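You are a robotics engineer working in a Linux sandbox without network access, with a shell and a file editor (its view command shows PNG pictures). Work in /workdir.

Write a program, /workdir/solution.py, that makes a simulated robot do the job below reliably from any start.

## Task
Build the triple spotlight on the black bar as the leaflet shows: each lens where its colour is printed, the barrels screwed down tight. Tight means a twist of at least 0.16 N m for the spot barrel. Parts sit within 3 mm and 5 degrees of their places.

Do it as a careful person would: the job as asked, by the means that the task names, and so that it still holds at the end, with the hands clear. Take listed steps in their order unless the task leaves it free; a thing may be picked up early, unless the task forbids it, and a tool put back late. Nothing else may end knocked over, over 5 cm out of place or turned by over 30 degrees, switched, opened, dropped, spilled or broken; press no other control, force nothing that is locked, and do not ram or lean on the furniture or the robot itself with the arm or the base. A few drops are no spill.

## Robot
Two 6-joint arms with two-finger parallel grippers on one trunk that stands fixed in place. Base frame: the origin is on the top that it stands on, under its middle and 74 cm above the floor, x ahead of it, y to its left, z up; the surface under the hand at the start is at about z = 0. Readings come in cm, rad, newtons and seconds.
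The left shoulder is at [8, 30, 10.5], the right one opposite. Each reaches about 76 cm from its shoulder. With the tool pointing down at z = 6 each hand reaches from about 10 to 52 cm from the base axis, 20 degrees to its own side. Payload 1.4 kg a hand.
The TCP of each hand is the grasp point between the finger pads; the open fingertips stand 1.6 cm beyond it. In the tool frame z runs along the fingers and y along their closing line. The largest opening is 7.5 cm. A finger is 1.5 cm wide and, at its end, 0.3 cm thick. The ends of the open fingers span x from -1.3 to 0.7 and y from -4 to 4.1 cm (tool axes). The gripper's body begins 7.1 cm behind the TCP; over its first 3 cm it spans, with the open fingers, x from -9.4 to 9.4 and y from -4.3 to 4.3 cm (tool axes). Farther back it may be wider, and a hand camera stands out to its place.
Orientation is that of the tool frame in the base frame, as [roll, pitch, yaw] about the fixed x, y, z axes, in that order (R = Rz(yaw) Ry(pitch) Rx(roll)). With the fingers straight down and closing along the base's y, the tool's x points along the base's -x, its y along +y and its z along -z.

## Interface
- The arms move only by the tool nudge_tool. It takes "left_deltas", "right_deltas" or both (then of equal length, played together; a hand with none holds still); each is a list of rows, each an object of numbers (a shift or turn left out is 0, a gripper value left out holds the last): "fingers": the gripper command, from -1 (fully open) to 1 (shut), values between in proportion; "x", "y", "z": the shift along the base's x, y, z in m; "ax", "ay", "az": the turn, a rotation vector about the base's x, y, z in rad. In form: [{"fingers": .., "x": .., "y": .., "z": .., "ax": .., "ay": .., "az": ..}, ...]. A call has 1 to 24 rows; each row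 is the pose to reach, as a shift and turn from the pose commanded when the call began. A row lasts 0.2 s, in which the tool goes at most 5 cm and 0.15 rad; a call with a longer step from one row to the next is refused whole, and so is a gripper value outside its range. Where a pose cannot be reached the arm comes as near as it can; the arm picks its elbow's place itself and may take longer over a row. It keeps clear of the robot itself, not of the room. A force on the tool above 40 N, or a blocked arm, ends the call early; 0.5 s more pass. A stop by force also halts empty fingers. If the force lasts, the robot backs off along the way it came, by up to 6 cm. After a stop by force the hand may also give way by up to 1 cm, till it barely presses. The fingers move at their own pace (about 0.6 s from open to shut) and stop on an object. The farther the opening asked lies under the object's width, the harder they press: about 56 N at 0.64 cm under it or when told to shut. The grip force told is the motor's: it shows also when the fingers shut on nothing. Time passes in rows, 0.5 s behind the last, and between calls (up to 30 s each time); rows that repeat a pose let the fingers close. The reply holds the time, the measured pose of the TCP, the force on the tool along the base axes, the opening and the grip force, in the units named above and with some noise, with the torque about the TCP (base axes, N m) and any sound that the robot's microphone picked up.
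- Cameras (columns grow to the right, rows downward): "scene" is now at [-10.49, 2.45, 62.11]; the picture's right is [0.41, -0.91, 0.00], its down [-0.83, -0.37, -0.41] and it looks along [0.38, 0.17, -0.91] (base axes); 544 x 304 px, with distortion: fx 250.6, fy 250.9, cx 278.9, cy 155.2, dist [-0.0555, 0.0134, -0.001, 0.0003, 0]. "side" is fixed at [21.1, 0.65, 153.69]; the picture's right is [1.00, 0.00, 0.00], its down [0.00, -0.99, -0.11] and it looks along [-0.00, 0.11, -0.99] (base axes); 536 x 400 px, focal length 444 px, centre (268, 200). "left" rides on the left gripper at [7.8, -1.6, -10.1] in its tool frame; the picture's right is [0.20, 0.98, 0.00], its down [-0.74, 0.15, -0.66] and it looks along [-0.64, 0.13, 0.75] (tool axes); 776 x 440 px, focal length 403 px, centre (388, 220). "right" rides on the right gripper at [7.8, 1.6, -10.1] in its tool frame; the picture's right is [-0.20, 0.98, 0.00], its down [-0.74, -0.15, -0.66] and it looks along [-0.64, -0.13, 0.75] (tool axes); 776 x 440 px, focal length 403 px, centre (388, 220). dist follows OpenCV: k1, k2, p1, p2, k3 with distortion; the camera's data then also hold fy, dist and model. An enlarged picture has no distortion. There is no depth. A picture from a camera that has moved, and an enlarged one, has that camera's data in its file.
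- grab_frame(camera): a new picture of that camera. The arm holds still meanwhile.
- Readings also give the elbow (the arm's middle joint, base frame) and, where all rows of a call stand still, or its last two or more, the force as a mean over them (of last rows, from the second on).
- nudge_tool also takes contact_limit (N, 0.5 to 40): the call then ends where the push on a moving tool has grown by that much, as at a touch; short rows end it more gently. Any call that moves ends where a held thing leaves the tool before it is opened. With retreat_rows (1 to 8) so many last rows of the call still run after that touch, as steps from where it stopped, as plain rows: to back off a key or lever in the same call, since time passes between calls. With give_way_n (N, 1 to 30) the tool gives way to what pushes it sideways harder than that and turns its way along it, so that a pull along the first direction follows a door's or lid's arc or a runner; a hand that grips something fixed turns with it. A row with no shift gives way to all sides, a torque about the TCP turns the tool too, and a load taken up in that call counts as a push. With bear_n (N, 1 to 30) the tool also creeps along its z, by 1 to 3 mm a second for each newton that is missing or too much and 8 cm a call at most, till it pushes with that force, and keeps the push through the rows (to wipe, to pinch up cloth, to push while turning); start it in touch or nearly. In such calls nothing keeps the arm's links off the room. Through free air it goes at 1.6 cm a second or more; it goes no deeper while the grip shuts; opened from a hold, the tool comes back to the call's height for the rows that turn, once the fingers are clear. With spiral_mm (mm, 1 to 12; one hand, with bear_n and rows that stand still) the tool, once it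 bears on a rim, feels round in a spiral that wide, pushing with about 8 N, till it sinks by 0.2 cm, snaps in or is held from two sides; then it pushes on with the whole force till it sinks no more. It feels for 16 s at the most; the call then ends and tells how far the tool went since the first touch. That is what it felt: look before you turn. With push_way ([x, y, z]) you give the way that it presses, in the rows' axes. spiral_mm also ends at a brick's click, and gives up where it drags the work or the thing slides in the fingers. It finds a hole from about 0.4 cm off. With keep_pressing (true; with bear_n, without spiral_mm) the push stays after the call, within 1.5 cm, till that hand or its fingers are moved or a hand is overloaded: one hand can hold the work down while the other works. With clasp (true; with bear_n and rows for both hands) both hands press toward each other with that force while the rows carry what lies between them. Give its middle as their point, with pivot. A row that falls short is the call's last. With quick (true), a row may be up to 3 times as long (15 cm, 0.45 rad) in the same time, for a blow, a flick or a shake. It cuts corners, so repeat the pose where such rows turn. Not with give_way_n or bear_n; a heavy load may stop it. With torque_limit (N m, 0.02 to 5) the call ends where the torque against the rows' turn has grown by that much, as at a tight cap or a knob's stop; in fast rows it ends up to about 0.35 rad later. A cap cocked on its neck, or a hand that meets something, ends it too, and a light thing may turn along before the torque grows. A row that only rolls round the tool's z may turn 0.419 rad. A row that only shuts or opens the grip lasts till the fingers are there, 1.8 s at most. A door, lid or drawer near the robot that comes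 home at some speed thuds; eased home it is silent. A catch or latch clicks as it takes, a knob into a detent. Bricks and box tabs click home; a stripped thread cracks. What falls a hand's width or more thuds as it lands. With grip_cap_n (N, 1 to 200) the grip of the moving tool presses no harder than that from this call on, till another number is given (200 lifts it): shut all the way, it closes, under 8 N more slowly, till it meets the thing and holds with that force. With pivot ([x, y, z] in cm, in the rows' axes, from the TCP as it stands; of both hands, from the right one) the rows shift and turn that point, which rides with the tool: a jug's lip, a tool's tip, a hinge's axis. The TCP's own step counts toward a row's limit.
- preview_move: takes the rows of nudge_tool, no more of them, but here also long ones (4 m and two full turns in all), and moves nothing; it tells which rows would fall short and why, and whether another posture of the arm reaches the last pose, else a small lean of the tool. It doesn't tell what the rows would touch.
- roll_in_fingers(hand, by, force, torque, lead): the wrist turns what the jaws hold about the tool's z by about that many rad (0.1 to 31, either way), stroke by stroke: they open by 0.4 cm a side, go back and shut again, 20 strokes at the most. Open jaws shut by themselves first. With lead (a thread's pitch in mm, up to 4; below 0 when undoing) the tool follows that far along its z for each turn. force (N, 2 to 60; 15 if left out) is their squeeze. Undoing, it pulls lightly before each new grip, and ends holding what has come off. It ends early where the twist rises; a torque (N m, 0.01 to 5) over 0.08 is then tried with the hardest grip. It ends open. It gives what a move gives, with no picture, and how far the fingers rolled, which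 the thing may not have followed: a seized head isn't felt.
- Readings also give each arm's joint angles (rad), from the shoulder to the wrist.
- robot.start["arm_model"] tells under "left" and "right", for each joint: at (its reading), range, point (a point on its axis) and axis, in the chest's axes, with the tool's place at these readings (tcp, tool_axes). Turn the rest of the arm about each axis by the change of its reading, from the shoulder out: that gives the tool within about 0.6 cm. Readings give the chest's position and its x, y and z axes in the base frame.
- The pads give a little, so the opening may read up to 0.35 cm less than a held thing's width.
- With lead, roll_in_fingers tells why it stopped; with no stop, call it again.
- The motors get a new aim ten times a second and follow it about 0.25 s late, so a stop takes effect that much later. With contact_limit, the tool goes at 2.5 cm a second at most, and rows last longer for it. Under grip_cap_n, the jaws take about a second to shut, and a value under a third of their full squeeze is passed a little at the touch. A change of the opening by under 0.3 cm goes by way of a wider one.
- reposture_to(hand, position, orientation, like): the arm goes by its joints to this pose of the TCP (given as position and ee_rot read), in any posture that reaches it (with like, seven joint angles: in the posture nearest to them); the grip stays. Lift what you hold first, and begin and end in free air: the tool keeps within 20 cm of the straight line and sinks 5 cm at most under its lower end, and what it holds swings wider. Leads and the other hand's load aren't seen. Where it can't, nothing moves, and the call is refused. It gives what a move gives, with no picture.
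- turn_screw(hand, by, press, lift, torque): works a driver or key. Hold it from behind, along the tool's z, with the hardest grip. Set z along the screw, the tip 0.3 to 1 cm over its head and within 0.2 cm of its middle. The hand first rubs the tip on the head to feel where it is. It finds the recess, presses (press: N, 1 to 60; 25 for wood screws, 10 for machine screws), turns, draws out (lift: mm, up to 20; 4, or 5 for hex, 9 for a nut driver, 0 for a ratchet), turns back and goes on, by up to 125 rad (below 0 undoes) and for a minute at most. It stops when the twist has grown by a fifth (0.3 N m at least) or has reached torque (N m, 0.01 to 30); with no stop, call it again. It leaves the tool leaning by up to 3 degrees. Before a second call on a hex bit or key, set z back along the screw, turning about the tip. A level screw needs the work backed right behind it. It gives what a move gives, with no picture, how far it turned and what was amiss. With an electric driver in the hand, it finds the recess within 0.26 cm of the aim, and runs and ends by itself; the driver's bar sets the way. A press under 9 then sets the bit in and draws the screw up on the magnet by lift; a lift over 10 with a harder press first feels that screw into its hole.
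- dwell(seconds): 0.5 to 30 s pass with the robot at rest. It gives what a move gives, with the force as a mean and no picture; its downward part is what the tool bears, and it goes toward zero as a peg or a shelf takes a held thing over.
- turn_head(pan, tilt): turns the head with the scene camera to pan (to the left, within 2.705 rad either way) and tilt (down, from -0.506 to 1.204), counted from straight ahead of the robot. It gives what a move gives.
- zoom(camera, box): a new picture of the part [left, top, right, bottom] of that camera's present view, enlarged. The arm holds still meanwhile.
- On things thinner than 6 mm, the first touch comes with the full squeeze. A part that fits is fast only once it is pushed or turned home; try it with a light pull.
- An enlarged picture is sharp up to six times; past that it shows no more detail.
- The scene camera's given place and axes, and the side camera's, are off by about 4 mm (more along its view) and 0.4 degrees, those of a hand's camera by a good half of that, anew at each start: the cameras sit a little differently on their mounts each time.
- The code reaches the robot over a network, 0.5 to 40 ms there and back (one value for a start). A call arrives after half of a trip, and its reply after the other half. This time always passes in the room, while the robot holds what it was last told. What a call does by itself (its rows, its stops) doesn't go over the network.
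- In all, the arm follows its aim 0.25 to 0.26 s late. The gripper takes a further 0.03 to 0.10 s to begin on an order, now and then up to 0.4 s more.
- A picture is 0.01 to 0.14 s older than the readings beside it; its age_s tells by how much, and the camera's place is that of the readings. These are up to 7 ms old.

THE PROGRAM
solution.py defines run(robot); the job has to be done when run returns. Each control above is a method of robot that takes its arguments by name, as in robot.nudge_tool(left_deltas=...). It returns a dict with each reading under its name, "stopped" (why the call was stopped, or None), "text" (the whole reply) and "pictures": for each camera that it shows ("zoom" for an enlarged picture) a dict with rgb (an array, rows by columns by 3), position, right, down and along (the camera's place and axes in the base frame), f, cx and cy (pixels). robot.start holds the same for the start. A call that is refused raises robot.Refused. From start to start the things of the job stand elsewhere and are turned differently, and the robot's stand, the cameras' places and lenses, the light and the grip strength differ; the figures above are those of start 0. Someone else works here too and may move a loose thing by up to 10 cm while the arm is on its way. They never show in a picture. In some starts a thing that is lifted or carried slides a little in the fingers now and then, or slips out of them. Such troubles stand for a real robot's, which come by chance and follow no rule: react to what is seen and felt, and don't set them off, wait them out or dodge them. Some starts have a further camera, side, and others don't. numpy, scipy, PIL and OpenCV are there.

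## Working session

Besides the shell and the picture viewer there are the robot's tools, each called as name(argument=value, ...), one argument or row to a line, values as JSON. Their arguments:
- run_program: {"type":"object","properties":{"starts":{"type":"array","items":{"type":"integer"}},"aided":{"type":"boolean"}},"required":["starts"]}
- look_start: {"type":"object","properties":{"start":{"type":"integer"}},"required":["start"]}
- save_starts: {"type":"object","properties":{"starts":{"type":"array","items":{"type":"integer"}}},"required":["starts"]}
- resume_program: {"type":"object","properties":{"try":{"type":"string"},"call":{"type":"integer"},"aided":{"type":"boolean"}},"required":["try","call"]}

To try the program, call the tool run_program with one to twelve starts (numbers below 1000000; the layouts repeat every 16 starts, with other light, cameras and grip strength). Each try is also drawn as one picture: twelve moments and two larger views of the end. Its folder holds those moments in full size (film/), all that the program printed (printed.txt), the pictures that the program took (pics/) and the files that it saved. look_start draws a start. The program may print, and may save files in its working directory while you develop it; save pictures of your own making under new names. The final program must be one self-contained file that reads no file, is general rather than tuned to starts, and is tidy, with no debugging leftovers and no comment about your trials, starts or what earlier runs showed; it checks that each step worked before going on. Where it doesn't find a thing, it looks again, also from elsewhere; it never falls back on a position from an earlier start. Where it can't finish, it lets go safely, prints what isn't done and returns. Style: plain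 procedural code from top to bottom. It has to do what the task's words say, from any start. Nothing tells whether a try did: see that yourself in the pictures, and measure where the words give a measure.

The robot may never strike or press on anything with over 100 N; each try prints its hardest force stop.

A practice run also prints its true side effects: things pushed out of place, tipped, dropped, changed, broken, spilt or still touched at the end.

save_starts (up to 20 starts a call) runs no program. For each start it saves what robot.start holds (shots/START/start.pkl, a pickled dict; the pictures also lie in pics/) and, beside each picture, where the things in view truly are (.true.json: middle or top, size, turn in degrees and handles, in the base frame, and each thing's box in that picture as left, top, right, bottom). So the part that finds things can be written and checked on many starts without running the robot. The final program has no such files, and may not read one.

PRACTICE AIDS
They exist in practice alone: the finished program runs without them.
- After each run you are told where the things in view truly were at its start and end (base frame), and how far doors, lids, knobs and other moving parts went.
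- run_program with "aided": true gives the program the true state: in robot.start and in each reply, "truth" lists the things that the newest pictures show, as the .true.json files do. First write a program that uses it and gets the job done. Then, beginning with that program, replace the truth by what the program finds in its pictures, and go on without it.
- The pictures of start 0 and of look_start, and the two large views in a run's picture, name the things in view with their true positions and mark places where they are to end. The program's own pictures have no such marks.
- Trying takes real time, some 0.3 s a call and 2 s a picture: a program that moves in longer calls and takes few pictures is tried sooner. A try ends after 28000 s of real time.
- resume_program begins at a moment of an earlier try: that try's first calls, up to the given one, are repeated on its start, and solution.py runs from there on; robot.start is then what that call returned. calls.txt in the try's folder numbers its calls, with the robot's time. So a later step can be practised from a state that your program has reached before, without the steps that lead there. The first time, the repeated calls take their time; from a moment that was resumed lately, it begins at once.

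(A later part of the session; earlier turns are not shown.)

```bash
cd /workdir; cat src/40_move.py src/50_plan.py
```

```text
# ---------------------------------------------------------------- moving

def take_readings(reply):
    for hand in HANDS:
        angles = np.array(reply[hand + "_joint angles"])[[0, 1, 3, 4, 5, 6]] - [0, 0, 0, 0, np.pi / 2, 0]
        ARMS[hand].update(read=angles * READING_SIGNS[hand], width=reply[hand + "_grip_width"],
                          twist=reply[hand + "_wrist_torque"][2])
    return reply


def camera_pose(picture):
    left, _, right = np.linalg.svd(np.array([picture["right"], picture["down"], picture["along"]]).T)
    return pose(picture["position"], left @ right)


def set_up_arms(robot):
    """Each arm's record. read: the joints' readings; command: what they were last told; slant and rise: the
    readings' error; errors: all earlier values of these two; mishaps: the poses at which a step failed.
    """
    for hand in HANDS:
        points = np.array(robot.start["arm_model"][hand]["point"]) + robot.start["chest position"]
        ARMS[hand] = dict(shoulder=np.array([points[0, 0], points[0, 1], points[1, 2]]), slant=np.zeros(3),
                          rise=0.0, errors=[np.zeros(4)], way=np.ones(6), fingers=-1.0, held=None, mishaps=[],
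                          checked=False)
    take_readings(robot.start)
    for hand in HANDS:
        arm, picture = ARMS[hand], robot.start["pictures"][hand]
        arm["command"] = arm["read"].copy()
        arm["drawn mount"] = inverse(tool_now(hand)) @ camera_pose(picture)
        arm["mount"] = arm["drawn mount"].copy()


def lag(way):
    return np.where(way > 0, LAG_RISING, -LAG_FALLING)


def send(robot, hand, commands, **options):
    """Plays joint commands as rows of the tool's pose, splitting those that are too long."""
    arm = ARMS[hand]
    steps, last = [], arm["command"]
    for command in commands:
        change = inverse(read_pose(hand, last)) @ read_pose(hand, command)
        count = int(max(np.linalg.norm(change[:3, 3]) / 4.5, np.linalg.norm(turn_vector(change)) / 0.135)) + 1
        steps += list(np.linspace(last, command, count + 1)[1:])
        last = command
    for first in range(0, len(steps), 24):
        origin, rows = read_pose(hand, arm["command"]), []
        for command in steps[first:first + 24]:
            tool = read_pose(hand, command)
            values = np.r_[(tool - origin)[:3, 3] / 100, turn_vector(tool @ inverse(origin)), arm["fingers"]]
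            rows.append(dict(zip(("x", "y", "z", "ax", "ay", "az", "fingers"), values.tolist())))
        reply = take_readings(robot.nudge_tool(**{hand + "_deltas": rows}, **options))
        if "out of reach" in reply["text"]:
            reply["stopped"] = "a pose was out of reach"
        arm["command"] = arm["read"].copy() if reply["stopped"] else command
        if reply["stopped"]:
            break
    return reply


def follow(robot, hand, path, free=True, **options):
    """Leads the joints along a path, each command running ahead by the joint's friction.

    In free air, whatever a joint misses at the end corrects the record of its command.
    """
    arm = ARMS[hand]
    commands, last, run_up = [], arm["read"], np.zeros(6)
    for joints in list(path) + [path[-1]] * 2:
        aim = np.clip(joints, LOW + 0.03, HIGH - 0.03)
        way = np.where(np.abs(aim - last) > 1e-5, np.sign(aim - last), arm["way"])
        run_up = np.where(way == arm["way"], run_up, 0) + np.abs(aim - last)
        commands.append(np.where(run_up > 1e-5, aim + lag(way), arm["command"]))
        arm["way"], last = way, aim
    reply = send(robot, hand, commands, **options)
    if arm["held"] and arm["width"] < arm["held"]["width"] - 1.0:
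        kind, arm["held"] = arm["held"]["kind"], None
        raise Setback("a %s slipped out of the %s hand" % (kind, hand))
    if free and reply["stopped"]:
        raise Setback("the %s arm was stopped: %s" % (hand, reply["stopped"]))
    if free:
        miss = arm["read"] - last
        small = np.clip(miss, -0.006, 0.006)
        arm["command"] = arm["command"] + miss - small * np.where(run_up > 0.012, 0.4, 1.0)
    return reply


def nearest_joints(hand, tool, pivot=None):
    """Joints for the pose, leaning the tool outward about the pivot as little as the arm's reach demands."""
    side = turn([0, 0, bearing(hand, tool[:3, 3])]) @ [0, -1.0, 0]
    for tilt in np.arange(0, 1.0, 0.01):
        joints = joints_for(hand, about(tool[:3, 3] if pivot is None else pivot, turn(side * tilt)) @ tool)
        if joints is not None and joints[3] < upper_limits(joints)[3] - 0.035:
            return joints
    raise Setback("a place is out of the %s arm's reach" % hand)


def straight(hand, start, end, step=2.0):
    twist = turn_vector(end @ inverse(start))
    shift = (end - start)[:3, 3]
    count = int(max(np.linalg.norm(shift) / step, np.linalg.norm(twist) / (0.05 * step))) + 1
    return [nearest_joints(hand, pose(start[:3, 3] + share * shift, turn(share * twist) @ start[:3, :3]))
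            for share in np.linspace(0, 1, count + 1)[1:]]


def glide(robot, hand, tool, step=2.0, **options):
    return follow(robot, hand, straight(hand, tool_now(hand), tool, step), **options)


def pinned(hand, joints, fixed, values):
    """Holds some joints at given values. The others keep the TCP, or the part held, in its place.

    Returns the joints and how far the tool leans for it.
    """
    held, tool = ARMS[hand]["held"], read_pose(hand, joints)
    pivot = held["pose"][:3, 3] if held else np.zeros(3)

    def error(trial):
        change = inverse(tool) @ read_pose(hand, trial)
        return np.r_[carry(change, pivot) - pivot, turn_vector(change)]

    result = np.where(fixed, values, joints)
    jacobian = np.array([error(joints + 1e-4 * step) for step in np.eye(6)[~fixed]]).T / 1e-4
    for _ in range(2):
        result[~fixed] -= np.linalg.lstsq(jacobian, error(result), rcond=None)[0]
    return result, np.linalg.norm(error(result)[3:])


def may_rest(hand, joints, values):
    """Which of the two sticky joints at the shoulder can stay at these values, the others making up for it."""
    return np.array([index < 2 and pinned(hand, joints, np.arange(6) == index, values)[1] < 0.015
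                     for index in range(6)])


def run_in(hand, tool, height):
    """A path that ends by coming straight down, each joint either resting or last moving in a known way."""
    read, top = ARMS[hand]["read"], raised(tool, height)
    resting = may_rest(hand, nearest_joints(hand, tool), read)
    final = pinned(hand, nearest_joints(hand, tool), resting, read)[0]
    still = resting | may_rest(hand, nearest_joints(hand, top), final)
    above = pinned(hand, nearest_joints(hand, top), still, final)[0]
    back = above - np.where(final - above < -1e-4, -1, 1) * ~resting * (RUN_UP + 0.02 * still * (np.arange(6) == 1))
    path = straight(hand, tool_now(hand), tool_pose(hand, back))
    path = [pinned(hand, joints, resting, read)[0] for joints in path]
    return path + list(np.linspace(back, above, 4)) + list(np.linspace(above, final, 5)[1:])


def settle(robot, hand, tool):
    """Comes to rest at a pose in free air. A hand that twice falls short on the same side has met something."""
    last = np.zeros(3)
    for _ in range(3):
        follow(robot, hand, run_in(hand, tool, 0.8))
        miss = (tool_now(hand) - tool)[:3, 3]
        if np.linalg.norm(miss) < 0.7:
            return
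        if miss @ last > 0.6:
            break
        last = miss
    raise Setback("the %s hand is held up short of its place" % hand)


def sink_by(robot, hand, depth):
    """Goes on straight down from a run-in, keeping the commands' lead over the joints."""
    arm, tool = ARMS[hand], tool_now(hand)
    path = straight(hand, tool, raised(tool, -depth), 0.25)
    resting = may_rest(hand, path[-1], arm["read"])
    path = [pinned(hand, joints, resting, arm["read"])[0] for joints in path + path[-1:]]
    return send(robot, hand, [joints + arm["command"] - arm["read"] for joints in path])


def relax(robot, hand):
    """Takes the load off what the hand presses on."""
    send(robot, hand, [ARMS[hand]["read"]] * 2)


def lift(robot, hand, height):
    glide(robot, hand, raised(tool_now(hand), height), 0.8)


def set_opening(robot, hand, width, **options):
    ARMS[hand]["fingers"] = float(np.clip(1 - width / 3.75, -1, 1))
    return send(robot, hand, [ARMS[hand]["command"]] * 3, **options)


class Setback(Exception):
    """A step did not work; it may be tried again from a fresh look."""


# ---------------------------------------------------------------- looking with a hand's camera

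def as_view(picture):
    return dict(rgb=picture["rgb"], pose=camera_pose(picture), f=picture["f"],
                centre=np.array([picture["cx"], picture["cy"]]))


def enlarged(robot, camera, middle, half_height):
    """A picture of part of the camera's view, which has no distortion."""
    size = np.array(robot.start["pictures"][camera]["rgb"].shape[1::-1], float)
    half = size / size[1] * np.clip(half_height, size[1] / 12, size[1] / 2)
    middle = np.clip(middle, half, size - half)
    box = np.round(np.r_[middle - half, middle + half]).astype(int).tolist()
    return as_view(robot.zoom(camera=camera, box=box)["pictures"]["zoom"])


def hand_view(robot, hand, point=None, radius=100.0):
    """A picture from the hand that shows so many cm around the point."""
    arm, whole = ARMS[hand], aim_view(as_view(robot.start["pictures"][hand]), hand)
    point = whole["pose"][:3, 3] + 15 * whole["pose"][:3, 2] if point is None else point
    view = enlarged(robot, hand, project(whole, point), radius * pixels_per_cm(whole, point))
    joints = read_joints(hand, view["pose"] @ inverse(arm["drawn mount"]))
    if joints is not None and np.abs(joints - arm["read"]).max() < 0.05:
        arm["read"] = joints
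    return aim_view(view, hand)


def aim_view(view, hand):
    tool = tool_now(hand)
    view.update(pose=tool @ ARMS[hand]["mount"], tool=tool, width=ARMS[hand]["width"])
    return view


def level(hand, view, placed, height=0.0, yaw=None):
    """Corrects the arm's readings so that a thing seen stands upright at its height; gives its pose then."""
    arm, point = ARMS[hand], tool_now(hand)[:3, 3]
    rotation = turn(unit(np.cross(placed[:3, 2], UP)) * lean_of(placed))
    if yaw is not None:
        rotation = turn([0, 0, wrapped(yaw - yaw_of(rotation @ placed[:3, :3]))]) @ rotation
    placed = about(point, rotation) @ placed
    slant = turn([0, 0, -bearing(hand, point)]) @ turn_vector(rotation @ slant_at(hand, point))
    rise = arm["rise"] + height - placed[2, 3]
    if np.linalg.norm(slant) > 0.22 or abs(rise) > 2.5:
        raise Setback("a sighting does not fit the %s arm's readings" % hand)
    arm.update(slant=slant, rise=rise)
    arm["errors"].append(np.r_[slant, rise])
    aim_view(view, hand)
    return raised(placed, height - placed[2, 3])


def calibrate_mount(robot, hand):
    """Finds how the camera really sits on the hand from the outline of the open fingers."""
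    arm = ARMS[hand]
    tool = tool_now(hand)
    view = hand_view(robot, hand, carry(tool, (0, 0, -1)), 5.0)
    del view["tool"]
    group = [("fingers", np.eye(4))]
    seen = search_shift(view, visible_edges(view, group, tool), 0.8, 0.9) @ tool
    seen, confirmed = fit_edges(view, group, seen, (0.3, 0.006, 0.006))
    if confirmed > 0.6:
        arm["mount"] = inverse(seen) @ view["pose"]
    return confirmed > 0.6


# ---------------------------------------------------------------- choosing grasps and ways that are clear

def extent(kind):
    """A part's radius and height."""
    solids = PARTS[kind]["solids"]
    return solids[0][0], 3.6 if kind == "sink" else solids[-1][2]


def open_width(kind):
    return min(7.5, 2 * extent(kind)[0] + 2.2)


def hand_points(width):
    """Points on the fingers, the gripper's body and the camera, in the tool frame."""
    points = [np.array(list(itertools.product((6.2, 7.8, 9.4), (-3.2, -1.6, 0, 1.6, 3.2), (-8.2, -11.5))))]
    points.append(np.array(list(itertools.product(np.linspace(-9.4, 1.5, 6), np.linspace(-4.3, 4.3, 5), (-7.1, -14)))))
    for side in (-1, 1):
        corners = finger_points(width, side)
        for a, b in ((0, 1), (1, 2), (2, 3), (3, 4), (2, 5), (4, 5), (5, 8), (6, 7), (7, 8)):
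            points.append(np.linspace(corners[a], corners[b], 5))
    return np.vstack(points)


def robot_columns(working):
    """Standing cylinders (x, y, radius, top) for the head's leaning mast, the arms' bases and the idle arm."""
    columns = [(2.0, 0.0, 5.5, 1.5)] + [(1.5 - 0.25 * z, 0.0, 3.2, z + 4.0) for z in range(0, 40, 4)]
    for hand in HANDS:
        x, y, _ = ARMS[hand]["shoulder"]
        columns += [(x, y, 8.2, 9.6 if hand == working else 45.0)] + [(x - 0.5, y + dy, 6.1, 6.4) for dy in (-6.2, 6.2)]
    return columns


def columns_of(world, hand, without=None):
    """The same for all that stands on the table, except for one loose thing or one stack."""
    columns = robot_columns(hand)
    for thing in world["loose"]:
        (x, y, z), (radius, height) = thing["pose"][:3, 3], extent(thing["kind"])
        columns += [] if thing is without else [(x, y, radius, z + height)]
    if world["bar"] is not None:
        columns += [(*carry(world["bar"], (x, 0, 0))[:2], 4.6, BAR_TOP) for x in np.linspace(-13, 13, 9)]
        for x, stack in zip(SEATS, world["stacks"]):
            top = PARTS[stack[-1]]["seat"] + extent(stack[-1])[1] if stack else COLLAR_TOP
            if stack is not without:
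                columns.append((*carry(world["bar"], (x, 0, 0))[:2], 2.8 if "barrel" in stack else 2.4, top))
    return np.array(columns)


def clearances(points, columns):
    sideways = np.hypot(points[:, :1] - columns[:, 0], points[:, 1:2] - columns[:, 1]) - columns[:, 2]
    return np.maximum(sideways, points[:, 2:] - columns[:, 3]).min(1)


def gap_to_upper_arm(hand, joints, points):
    offsets = (points - ARMS[hand]["shoulder"]) @ turn([0, 0, joints[0]]) - [2.0, 0, 0]
    along = np.array([np.sin(joints[1]), 0, np.cos(joints[1])])
    return np.linalg.norm(offsets - np.clip(offsets @ along, 0, 26.4)[:, None] * along, axis=1).min() - 4.0


def overhang(world, points):
    return sample(world["overhang"], (points[None, :, :2] - MAP_LOW)[..., ::-1] + 0.5)[0]


def crowding(world, hand, joints, points, columns):
    """How near the hand comes to things: a cost, and the least gap.

    What stands past the bare table is either as high as a carton or higher and leaning back.
    """
    points = carry(tool_pose(hand, joints), points)
    gap = min(clearances(points, columns).min(), gap_to_upper_arm(hand, joints, points))
    beyond = overhang(world, points) + 2.0
    cost = 0.1 * max(0.0, beyond.max()) + 0.5 * max(0.0, (beyond - 0.4 * points[:, 2]).max())
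    cost += 1.5 * np.clip(np.minimum(beyond - 0.5, 2 * (11.0 - points[:, 2])).max(), 0, 4)
    return cost + 1.5 * max(0.0, 1.6 - gap) ** 2, gap


def strain(world, hand, tools, points, columns):
    """What speaks against working at these poses: little room for the joints or around the hand."""
    costs = []
    for tool in tools:
        joints = joints_for(hand, tool)
        if joint_room(joints) < 0.04:
            return np.inf
        cost, gap = crowding(world, hand, joints, points, columns)
        if gap < 0.2:
            return np.inf
        costs.append(cost + 12 * max(0.0, 0.16 - joint_room(joints)) + 0.1 * abs(joints[5]))
    return max(costs)


def grasp_pose(kind, position, heading, tilt):
    """The tool's pose with the pads' ends on the part's axis and their lowest corner at the part's grip height."""
    rotation = pointing(heading, tilt)
    across = np.clip(0.05 + 0.6 * tilt, -0.2, 0.3)
    corner = FINGER_INNER[0 if tilt > 0 else 1, 0]
    point = position + UP * (PARTS[kind]["tip"] + (corner - across) * np.sin(tilt))
    return pose(point - rotation @ [across, 0, 1.48], rotation)


def grasp_costs(world, hand, kind, position, without, rise):
    """The strain of each tilt and heading at a place and so far above it; more for those that failed there."""
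    points, columns = hand_points(open_width(kind)), columns_of(world, hand, without)
    columns = columns[np.linalg.norm(columns[:, :2] - position[:2], axis=1) < 26]
    columns = np.vstack([columns, robot_columns(hand)[:1]])
    mishaps = [tool for tool in ARMS[hand]["mishaps"] if np.linalg.norm(tool[:2, 3] - position[:2]) < 8]
    costs = np.full((len(TILTS), len(HEADINGS)), np.inf)
    for (i, tilt), (j, heading) in itertools.product(enumerate(TILTS), enumerate(HEADINGS)):
        tool = grasp_pose(kind, position, heading, tilt)
        costs[i, j] = strain(world, hand, (tool, raised(tool, rise)), points, columns) + abs(tilt)
        costs[i, j] += sum(2.5 * np.exp(-2 * ((tool - mishap)[:3, :3] ** 2).sum()) for mishap in mishaps)
    return costs


def seat_position(world, kind, seat):
    return carry(world["bar"], (SEATS[seat], 0, PARTS[kind]["seat"]))


def seat_costs(world, hand, kind, seat):
    """The same at a seat. Looking along the bar, the camera would see little of it past a barrel."""
    position, rise = seat_position(world, kind, seat), PARTS[kind]["depth"] + 1.2
    blindness = (0.6 if kind == "barrel" else 0.1) * np.cos(HEADINGS - yaw_of(world["bar"])) ** 2
    return grasp_costs(world, hand, kind, position, world["stacks"][seat], rise) + 8 * TILTS[:, None] ** 2 + blindness


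def cheapest(start, end, steps=None):
    """The best grasp for a move: its cost, tilt and the headings at both ends, so many steps apart if given."""
    steps = range(len(HEADINGS)) if steps is None else steps
    costs = np.array([start + np.roll(end, -step, axis=1) for step in steps])
    k, i, j = np.unravel_index(costs.argmin(), costs.shape)
    return dict(cost=costs[k, i, j], tilt=TILTS[i], heading=HEADINGS[j], end_heading=HEADINGS[j] + HEADINGS[1] * steps[k])


def free_spots(world, hands, count=4):
    """Bare places on the table that lie well for these hands."""
    places = level_grid((6, -60), (50, 60), 2.0, 0.0).reshape(-1, 3)
    room = np.minimum(clearances(places, columns_of(world, None)), -overhang(world, places) - 2)
    costs = np.maximum(0, 7.5 - room) ** 2 + np.where(room < 4, np.inf, 0)
    for hand in hands:
        costs += 0.15 * np.maximum(0, np.abs(np.linalg.norm((places - ARMS[hand]["shoulder"])[:, :2], axis=1) - 28) - 8) ** 2
    spots = []
    for index in np.argsort(costs):
        if len(spots) < count and costs[index] < np.inf and all(np.linalg.norm(places[index] - s) > 7 for s in spots):
            spots.append(places[index])
    return spots


def direct_move(world, thing, start, end):
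    steps = None
    if thing["kind"] in KEYED:
        step = int(round((yaw_of(world["bar"]) - yaw_of(thing["pose"])) / HEADINGS[1]))
        steps = (step, step + len(HEADINGS) // 2)
    return cheapest(start, end, steps)


def choose_move(world, things):
    """The next move of one of these things: to a seat, or first to a spot from which it is easier to fit."""
    kind = things[0]["kind"]
    seats = [seat for seat, stack in enumerate(world["stacks"]) if kind not in stack]
    at_seat = {(hand, seat): seat_costs(world, hand, kind, seat) for hand in HANDS for seat in seats}
    moves, at_spot = [], []
    for thing, hand in itertools.product(things, HANDS):
        start = grasp_costs(world, hand, kind, thing["pose"][:3, 3], thing, 2.5)
        for seat in [seat for seat in seats if thing["colour"] in (None, world["colours"][seat])]:
            move = dict(thing=thing, hand=hand, seat=seat, spot=None, **direct_move(world, thing, start, at_seat[hand, seat]))
            move["cost"] += 0.0 if len(world["stacks"][seat]) == ORDER.index(kind) else np.inf
            moves.append(move)
            if move["cost"] < 3 or start.min() == np.inf:
                continue
            at_spot = at_spot or [(spot, {side: grasp_costs(world, side, kind, spot, None, 2.5) for side in HANDS})
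                                  for spot in free_spots(world, HANDS) + free_spots(world, [hand], count=1)]
            for spot, costs in at_spot:
                onward = min(cheapest(costs[side], at_seat[side, seat])["cost"] for side in HANDS)
                relay = cheapest(start, costs[hand])
                moves.append({**move, **relay, "spot": spot, "cost": relay["cost"] + onward + 2 + 3 * thing["relays"]})

    def best(thing, seat):
        fitting = [move for move in moves if move["thing"] is thing and move["seat"] == seat]
        return min(fitting, key=lambda move: move["cost"], default=dict(cost=np.inf))

    count = min(len(things), len(seats))
    plans = [[best(thing, seat) for thing, seat in zip(some, order)]
             for some in itertools.combinations(things, count) for order in itertools.permutations(seats, count)]
    plan = min(plans, key=lambda plan: sum(min(move["cost"], 1e3) for move in plan))
    move = min(plan, key=lambda move: move["cost"])
    if move["cost"] == np.inf:
        raise Setback("no %s can be taken to the bar" % kind)
    return move


def cruising_height(hand):
    """The TCP's height at which the hand and its load pass over everything."""
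    held = ARMS[hand]["held"]
    return 14.5 + (PARTS[held["kind"]]["tip"] if held else 0)


def at_least(tool, height):
    return raised(tool, max(0.0, height - tool[2, 3]))


def swing_over(hand, start, end, radius):
    """A way between two poses at cruising height, the arm being drawn in to the radius while it swings."""
    stops = []
    for tool in (start, end):
        offset = (tool[:3, 3] - ARMS[hand]["shoulder"]) * [1, 1, 0]
        stops.append(pose(-unit(offset) * max(0.0, np.linalg.norm(offset) - radius)) @ tool)
    stops = [nearest_joints(hand, tool) for tool in (start, *stops, end)]
    path = []
    for first, last in zip(stops, stops[1:]):
        length = np.linalg.norm((tool_pose(hand, last) - tool_pose(hand, first))[:3, 3])
        for joints in np.linspace(first, last, int(max(length / 3.2, np.abs(last - first).max() / 0.11)) + 2)[1:]:
            path.append(nearest_joints(hand, at_least(tool_pose(hand, joints), cruising_height(hand))))
    return path


def travel(robot, world, hand, tool):
    """Rises, swings over on the clearest way and comes down to the pose."""
    now, points, columns = tool_now(hand), hand_points(7.5), columns_of(world, hand)
    start, end = at_least(now, cruising_height(hand)), at_least(tool, cruising_height(hand))
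    ways = [swing_over(hand, start, end, radius) for radius in (99, 44, 38, 32, 26, 20)]
    way = min(ways, key=lambda way: sum(crowding(world, hand, joints, points, columns)[0] ** 2 + 0.01 for joints in way))
    follow(robot, hand, straight(hand, now, start, 2.5) + way + straight(hand, end, tool))


def around_shoulder(hand, swing, radius, turned=0.0):
    """A pose at a safe height; the swing and the hand's turn count outward."""
    side = np.sign(ARMS[hand]["shoulder"][1])
    position = ARMS[hand]["shoulder"] * [1, 1, 0] + turn([0, 0, side * swing]) @ [radius, 0, 0]
    return pose(position + UP * max(17.0, cruising_height(hand)), pointing(side * (swing + turned)))


def resting_pose(hand):
    return around_shoulder(hand, 1.05, 19.0)


def is_parked(hand):
    return np.linalg.norm(tool_now(hand) - resting_pose(hand)) < 3


def park(robot, world, hand):
    if not is_parked(hand):
        travel(robot, world, hand, resting_pose(hand))


def make_way(robot, world, hand):
    park(robot, world, HANDS[1 - HANDS.index(hand)])
```

```bash
cd /workdir; cat src/35_find.py src/60_map.py
```

```text
# ---------------------------------------------------------------- finding things in a picture

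def ground_points(view, pixels, height):
    """Where the rays through the pixels meet a level plane."""
    rays = np.c_[(pixels - view["centre"]) / view["f"], np.ones(len(pixels))] @ view["pose"][:3, :3].T
    eye = view["pose"][:3, 3]
    return eye + rays * (eye[2] - height) / np.maximum(-rays[:, 2:], 0.3)


def shades(view):
    """Per pixel, how much warmer and how much lighter than the table it is, as logarithms."""
    if "shades" not in view:
        image = np.log(cv2.GaussianBlur(view["rgb"].astype(np.float32), (0, 0), 1.0) + 8)
        image = np.dstack([image[..., 0] - image[..., 2], image.mean(2)])
        brown = image[::4, ::4][np.abs(image[::4, ::4, 0] - 0.5) < 0.28]
        view["shades"] = (image - (np.median(brown, axis=0) if len(brown) > 200 else [0.5, 4.7])).astype(np.float32)
    return view["shades"]


def level_grid(low, high, step, height):
    x, y = np.meshgrid(np.arange(low[0], high[0], step), np.arange(low[1], high[1], step), indexing="ij")
    return np.dstack([x, y, np.full(x.shape, height)])


def ring_centres(view, radius, height, step=0.15):
    """The places on the table over which a level circle of that size shows, each with its clarity."""
    rows, columns = view["rgb"].shape[:2]
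    corners = ground_points(view, np.array([(0, 0), (columns, 0), (0, rows), (columns, rows)], float), height)
    low, high = np.maximum(corners.min(0)[:2], MAP_LOW), np.minimum(corners.max(0)[:2], MAP_HIGH)
    if (high - low).min() < 6:
        return []
    grid = level_grid(low, high, step, height)
    pixels = project(view, grid)
    field = direction_field(sample(view["rgb"], pixels), 1.1) * in_frame(view, pixels)[..., None]
    u, v = np.meshgrid(*[np.arange(-3, 3.01, step)] * 2)
    ring = np.exp(-((np.hypot(u, v) - radius) / step) ** 2)
    clarity = sum(cv2.filter2D(field[..., k], -1, ring / ring.sum() * wave(2 * np.arctan2(v, u)))
                  for k, wave in enumerate((np.cos, np.sin)))
    peaks = (clarity > 0.42) & (clarity == cv2.dilate(clarity, np.ones((9, 9))))
    return list(zip(grid[peaks] * [1, 1, 0], clarity[peaks]))


def probe(view, centre, radius, height, half_arc=3.06):
    """The shades along a level circle, or along the arc of it that faces the camera."""
    toward = view["pose"][:2, 3] - centre[:2]
    angles = np.arctan2(toward[1], toward[0]) + np.linspace(-half_arc, half_arc, 40)
    points = centre + np.c_[radius * np.cos(angles), radius * np.sin(angles), np.full(40, height)]
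    return sample(shades(view), project(view, points)[None])[0]


def looks_like(view, centre, look):
    for place, ranges in look.items():
        warmth, lightness = probe(view, centre, *place).T
        least, lower, middle, upper = np.percentile(lightness, (1, 25, 50, 75))
        measures = dict(warmth=np.median(warmth), lightness=middle, spread=upper - lower, dip=middle - least)
        if not all(low <= measures[name] <= high for name, (low, high) in ranges.items()):
            return False
    return True


def spot_parts(view):
    """The parts that stand on the table in this picture."""
    things = []
    for kind, part in PARTS.items():
        radius, height = part["face"]
        for centre, clarity in ring_centres(view, radius, height):
            whole = in_frame(view, project(view, centre + UP * height), radius * pixels_per_cm(view, centre))
            if whole and np.mean(np.abs(probe(view, centre, extent(kind)[0] + 1.2, 0.0)[:, 0]) < 0.21) > 0.3:
                things += [dict(kind=kind, colour=colour, pose=upright(centre), clarity=clarity)
                           for (name, colour), look in LOOKS.items() if name == kind and looks_like(view, centre, look)]
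    return distinct(things)


def distance(thing, other):
    return np.linalg.norm((thing["pose"] - other["pose"])[:2, 3])


def distinct(things):
    kept = []
    for thing in sorted(things, key=lambda thing: -thing["clarity"]):
        if all(distance(thing, other) > 3.5 for other in kept):
            kept.append(thing)
    return kept


def share_of_views(views, test, height, step):
    """A map of the table: the share of the pictures of each place in which its shade passes the test."""
    grid = level_grid(MAP_LOW, MAP_HIGH, step, height)
    passed, seen = np.zeros((2, *grid.shape[:2]), np.float32)
    for view in views:
        pixels = project(view, grid)
        passed += test(sample(shades(view), pixels)) & in_frame(view, pixels)
        seen += in_frame(view, pixels)
    return passed / np.maximum(seen, 1)


def spot_bar(views, step=0.5):
    """The pose of a dark oblong of the bar's size that has brass at its seats."""
    dark = share_of_views(views, lambda shade: (shade[..., 0] < -0.2) & (shade[..., 1] < 0), BAR_TOP, step)
    brass = share_of_views(views, lambda shade: shade[..., 0] > 0.3, COLLAR_TOP, step)
    offsets = level_grid((-19, -19), (19.1, 19.1), step, 0.0)
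    best = (-np.inf, None)
    for yaw in np.arange(0, np.pi, 0.04):
        x, y, _ = np.abs(offsets @ turn([0, 0, yaw])).transpose(2, 0, 1)
        outside = np.maximum(x - BAR_HALF_LENGTH, y - BAR_HALF_WIDTH)
        from_seat = np.hypot(np.minimum(x, np.abs(x - SEATS[2])), y)
        terms = ((dark, (outside < 0) & (from_seat > 3), 1.0), (dark, np.abs(outside - 1.6) < 1.0, -1.0),
                 (brass, np.abs(from_seat - 2.0) < 0.5, 0.5))
        match = sum(cv2.filter2D(layer, -1, weight * mask / mask.sum()) for layer, mask, weight in terms)
        if match.max() > best[0]:
            cell = np.array(np.unravel_index(match.argmax(), match.shape))
            best = (match.max(), upright((*(MAP_LOW + step * cell), 0), yaw))
    return best[1]


def printed_warmth(view, bar):
    """For each seat, how much warmer (amber) or colder (blue) than the bar the print beside it is."""
    strips = []
    for x in SEATS:
        strip = level_grid((-2.4, 2.8), (2.4, 3.95), 0.07, BAR_TOP).reshape(-1, 3)
        points = carry(bar, np.vstack([strip, strip * [1, -1, 1]]) + [x, 0, 0])
        pixels = project(view, points)
        seen = in_frame(view, pixels) & ~hidden(points, view["pose"][:3, 3], solids_of("bar", bar), 0.25)
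        strips.append(sample(shades(view), pixels[None])[0][seen, 0])
    if min(map(len, strips)) < 500:
        return np.zeros(len(SEATS))
    return np.array([np.percentile(strip, (8, 92)).sum() - 2 * np.median(strip) for strip in strips])


def shows_on_seat(view, bar, seat, kind, leeway):
    """Whether that kind of part is uppermost on a seat. A fitted barrel is not dark inside."""
    looks = [{place: ranges for place, ranges in look.items() if kind != "barrel" or place[0] > 2}
             for (name, _), look in LOOKS.items() if name == kind]
    places = level_grid((-leeway, -leeway), (leeway + 0.1, leeway + 0.1), 0.25, PARTS[kind]["seat"]).reshape(-1, 3)
    return any(looks_like(view, carry(bar, place + [SEATS[seat], 0, 0]), look) for place in places for look in looks)


def overhang_map(views):
    """For each square cm, how far it lies beyond the bare table: under the leaflet, a carton or past an edge."""
    bare = share_of_views(views, lambda shade: (np.abs(shade + [0.04, 0]) < [0.16, 0.65]).all(-1), 0.0, 1.0) > 0.1
    bare = cv2.morphologyEx(bare.astype(np.uint8), cv2.MORPH_OPEN, np.ones((3, 3)))
    patches = ndimage.label(bare)[0]
    large = np.bincount(patches.ravel())[patches] > 60
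    grid = level_grid(MAP_LOW, MAP_HIGH, 1.0, 0.0)
    robot = (clearances(grid.reshape(-1, 3), np.array(robot_columns(None))) < 2).reshape(bare.shape)
    bare = ndimage.distance_transform_edt(~(bare.astype(bool) & large | robot)) <= 5
    bare = ndimage.distance_transform_edt(ndimage.binary_fill_holes(bare)) > 5
    return (ndimage.distance_transform_edt(~bare) - ndimage.distance_transform_edt(bare)).astype(np.float32)


# ---------------------------------------------------------------- mapping the table

def alone(kind):
    return [(kind, np.eye(4))]


def assembly(world):
    """The bar and all that is fitted to it, as a rigid group."""
    return alone("bar") + [(kind, pose((SEATS[seat], 0, PARTS[kind]["seat"])))
                           for seat, stack in enumerate(world["stacks"]) for kind in stack]


def loads(hands):
    """The kinds and poses of the parts that these hands hold."""
    return [(ARMS[hand]["held"]["kind"], tool_now(hand) @ ARMS[hand]["held"]["pose"])
            for hand in hands if ARMS[hand]["held"]]


def sweep(robot, pans, dips):
    """Enlarged pictures from the head, side by side and one below the other."""
    lens, views = robot.start["pictures"]["scene"], []
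    for pan in pans:
        robot.turn_head(pan=pan, tilt=1.01)
        for dip in dips:
            middle = np.array([lens["cx"], lens["cy"] + lens["f"] * np.tan(dip)])
            views.append(enlarged(robot, "scene", middle, 0.22 * lens["f"]))
    return views


def head_view(robot, point, radius):
    """A picture from the head that shows so many cm around the point."""
    robot.turn_head(pan=float(np.arctan2(point[1], point[0] + 10)), tilt=1.01)
    whole = as_view(robot.grab_frame(camera="scene")["pictures"]["scene"])
    return enlarged(robot, "scene", project(whole, point), radius * pixels_per_cm(whole, point))


def read_colours(world, view, bar):
    warmth = printed_warmth(view, bar)
    if world["colours"] is None and warmth.max() > 0.4 and warmth.min() < -0.25 and abs(np.median(warmth)) < 0.2:
        world["colours"] = [("blue", "white", "amber")[rank] for rank in np.argsort(np.argsort(warmth))]


def find_bar(robot, world, guesses):
    """Brings the bar's pose up to date from the head; gives the picture and the pose that the bar has in it."""
    group = assembly(world)
    for bar in guesses:
        if world["bar"] is not None:
            bar = bar @ upright((0, 0, 0), np.pi * np.round(wrapped(yaw_of(world["bar"]) - yaw_of(bar)) / np.pi))
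        view = head_view(robot, carry(bar, (0, 0, 3)), 14)
        bar = search_shift(view, visible_edges(view, group, bar), 2.0, 0.5) @ bar
        bar, confirmed = fit_edges(view, group, bar, (0.7, 0.01, 0.04), reach=0.4)
        if confirmed > CONFIRMED:
            world["bar"] = upright(bar[:3, 3] * [1, 1, 0], yaw_of(bar))
            return view, bar
    raise Setback("the bar was not found")


def loose_parts(world, view):
    """The parts in a picture that stand on the bare table, and are neither on the bar nor in a hand."""
    placed = [(kind, world["bar"] @ local) for kind, local in assembly(world)] + loads(HANDS)
    solids = [solid for kind, member in placed for solid in solids_of(kind, member)]
    things = []
    for thing in spot_parts(view):
        top = carry(thing["pose"], [(0, 0, PARTS[thing["kind"]]["face"][1])])
        if overhang(world, top)[0] < 1.5 and not hidden(top, view["pose"][:3, 3], solids, 0.0)[0]:
            things.append(dict(thing, pose=search_yaw(view, thing["kind"], thing["pose"]), relays=0))
    return things


def label(thing):
    return thing["kind"], thing["colour"]


def label_at(world, seat, kind):
    return kind, world["colours"][seat] if kind == "lens" else None


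def shortfall(world):
    """For each sort of part, how many more are still to be fitted than are known to be on the table or in a hand."""
    counts = Counter(label_at(world, seat, kind)
                     for seat, stack in enumerate(world["stacks"]) for kind in ORDER[len(stack):])
    counts.subtract(map(label, world["loose"] + [arm["held"] for arm in ARMS.values() if arm["held"]]))
    return counts


def missing(world):
    return +shortfall(world)


def add_unknown(world, things):
    """Adds those things to the map that are not in it yet."""
    for thing in things:
        if all(distance(thing, known) > (5.5 if label(known) == label(thing) else 3.5) for known in world["loose"]):
            world["loose"].append(thing)


def strike_off_strays(world, view, bar):
    """Corrects the record of a seat whose uppermost part has come off."""
    for seat, stack in enumerate(world["stacks"]):
        if stack and not shows_on_seat(view, bar, seat, stack[-1], 0.25):
            left_over = shortfall(world)[label_at(world, seat, stack[-1])] < 0
            if left_over or len(stack) > 1 and shows_on_seat(view, bar, seat, stack[-2], 0.0):
                stack.pop()
                world["turned"][seat], world["tight"][seat] = 0.0, False


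def find_on_seats(world, view, bar):
    """A missing part may have been dropped onto its seat. A barrel stays there; others are to be fitted anew."""
    for seat, stack in enumerate(world["stacks"]):
        for kind, colour in [label_at(world, seat, kind) for kind in ORDER[len(stack):][:1]]:
            if (kind, colour) in missing(world) and shows_on_seat(view, bar, seat, kind, 0.75):
                placed = upright(seat_position(world, kind, seat), yaw_of(bar))
                if kind == "barrel":
                    stack.append(kind)
                else:
                    world["loose"].append(dict(kind=kind, colour=colour, pose=placed, relays=0))


def vantage(robot, world, hand, tool):
    """A pose beside the given one from which the camera sees most of the bar past the fingers and their load."""
    held, view = ARMS[hand]["held"], as_view(robot.start["pictures"][hand])
    points, columns, options = hand_points(7.5), columns_of(world, hand), []
    for back, side in itertools.product((0, 2.5, 5), (0, -5, 5)):
        option = pose(tool[:3, :3] @ (back, side, 0) * [1, 1, 0]) @ tool
        view.update(pose=option @ ARMS[hand]["mount"], tool=option, width=ARMS[hand]["width"])
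        edges = visible_edges(view, assembly(world), world["bar"], [(held["kind"], option @ held["pose"])] if held else [])
        seen = in_frame(view, project(view, edges[:, :3]), 50).sum()
        options.append((min(strain(world, hand, [option], points, columns), 9) - 2 * np.log(seen + 1), option))
    return min(options, key=lambda option: option[0])[1]


def look_for_colours(robot, world):
    for hand, turned in itertools.product(HANDS, (-np.pi / 2, np.pi / 2)):
        tool = pose(carry(world["bar"], (0, 0, 18)), pointing(yaw_of(world["bar"]) + turned))
        if world["colours"] is None and joint_room(joints_for(hand, raised(tool, -8))) > 0.1:
            make_way(robot, world, hand)
            travel(robot, world, hand, vantage(robot, world, hand, tool))
            view = hand_view(robot, hand)
            if sight_bar(world, hand, view, 1, FAR, assembly(world)):
                read_colours(world, view, world["bar"])
    if world["colours"] is None:
        raise Setback("the colours on the bar could not be read")


def survey(robot, world):
    """Maps the table from the head. A part that does not show is taken from the last map, or sought by hand."""
    views = sweep(robot, np.linspace(-1.2, 1.2, 5) + 0.2 * np.sin(2.0 * world["setbacks"]), (-0.29, 0.0, 0.29))
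    world["overhang"] = overhang_map(world["first views"] + views)
    bar_view, bar = find_bar(robot, world, [bar for bar in (spot_bar(views), world["bar"]) if bar is not None])
    earlier = world["loose"] or distinct([thing for view in world["first views"] for thing in loose_parts(world, view)])
    world["loose"] = distinct([thing for view in views for thing in loose_parts(world, view)])
    read_colours(world, bar_view, bar)
    look_for_colours(robot, world)
    strike_off_strays(world, bar_view, bar)
    for thing in earlier:
        if label(thing) in missing(world):
            add_unknown(world, [thing])
    find_on_seats(world, bar_view, bar)
    for lookout, hand in itertools.product(LOOKOUTS, HANDS):
        if missing(world) and not ARMS[hand]["held"]:
            make_way(robot, world, hand)
            travel(robot, world, hand, around_shoulder(hand, *lookout))
            add_unknown(world, loose_parts(world, hand_view(robot, hand)))
```

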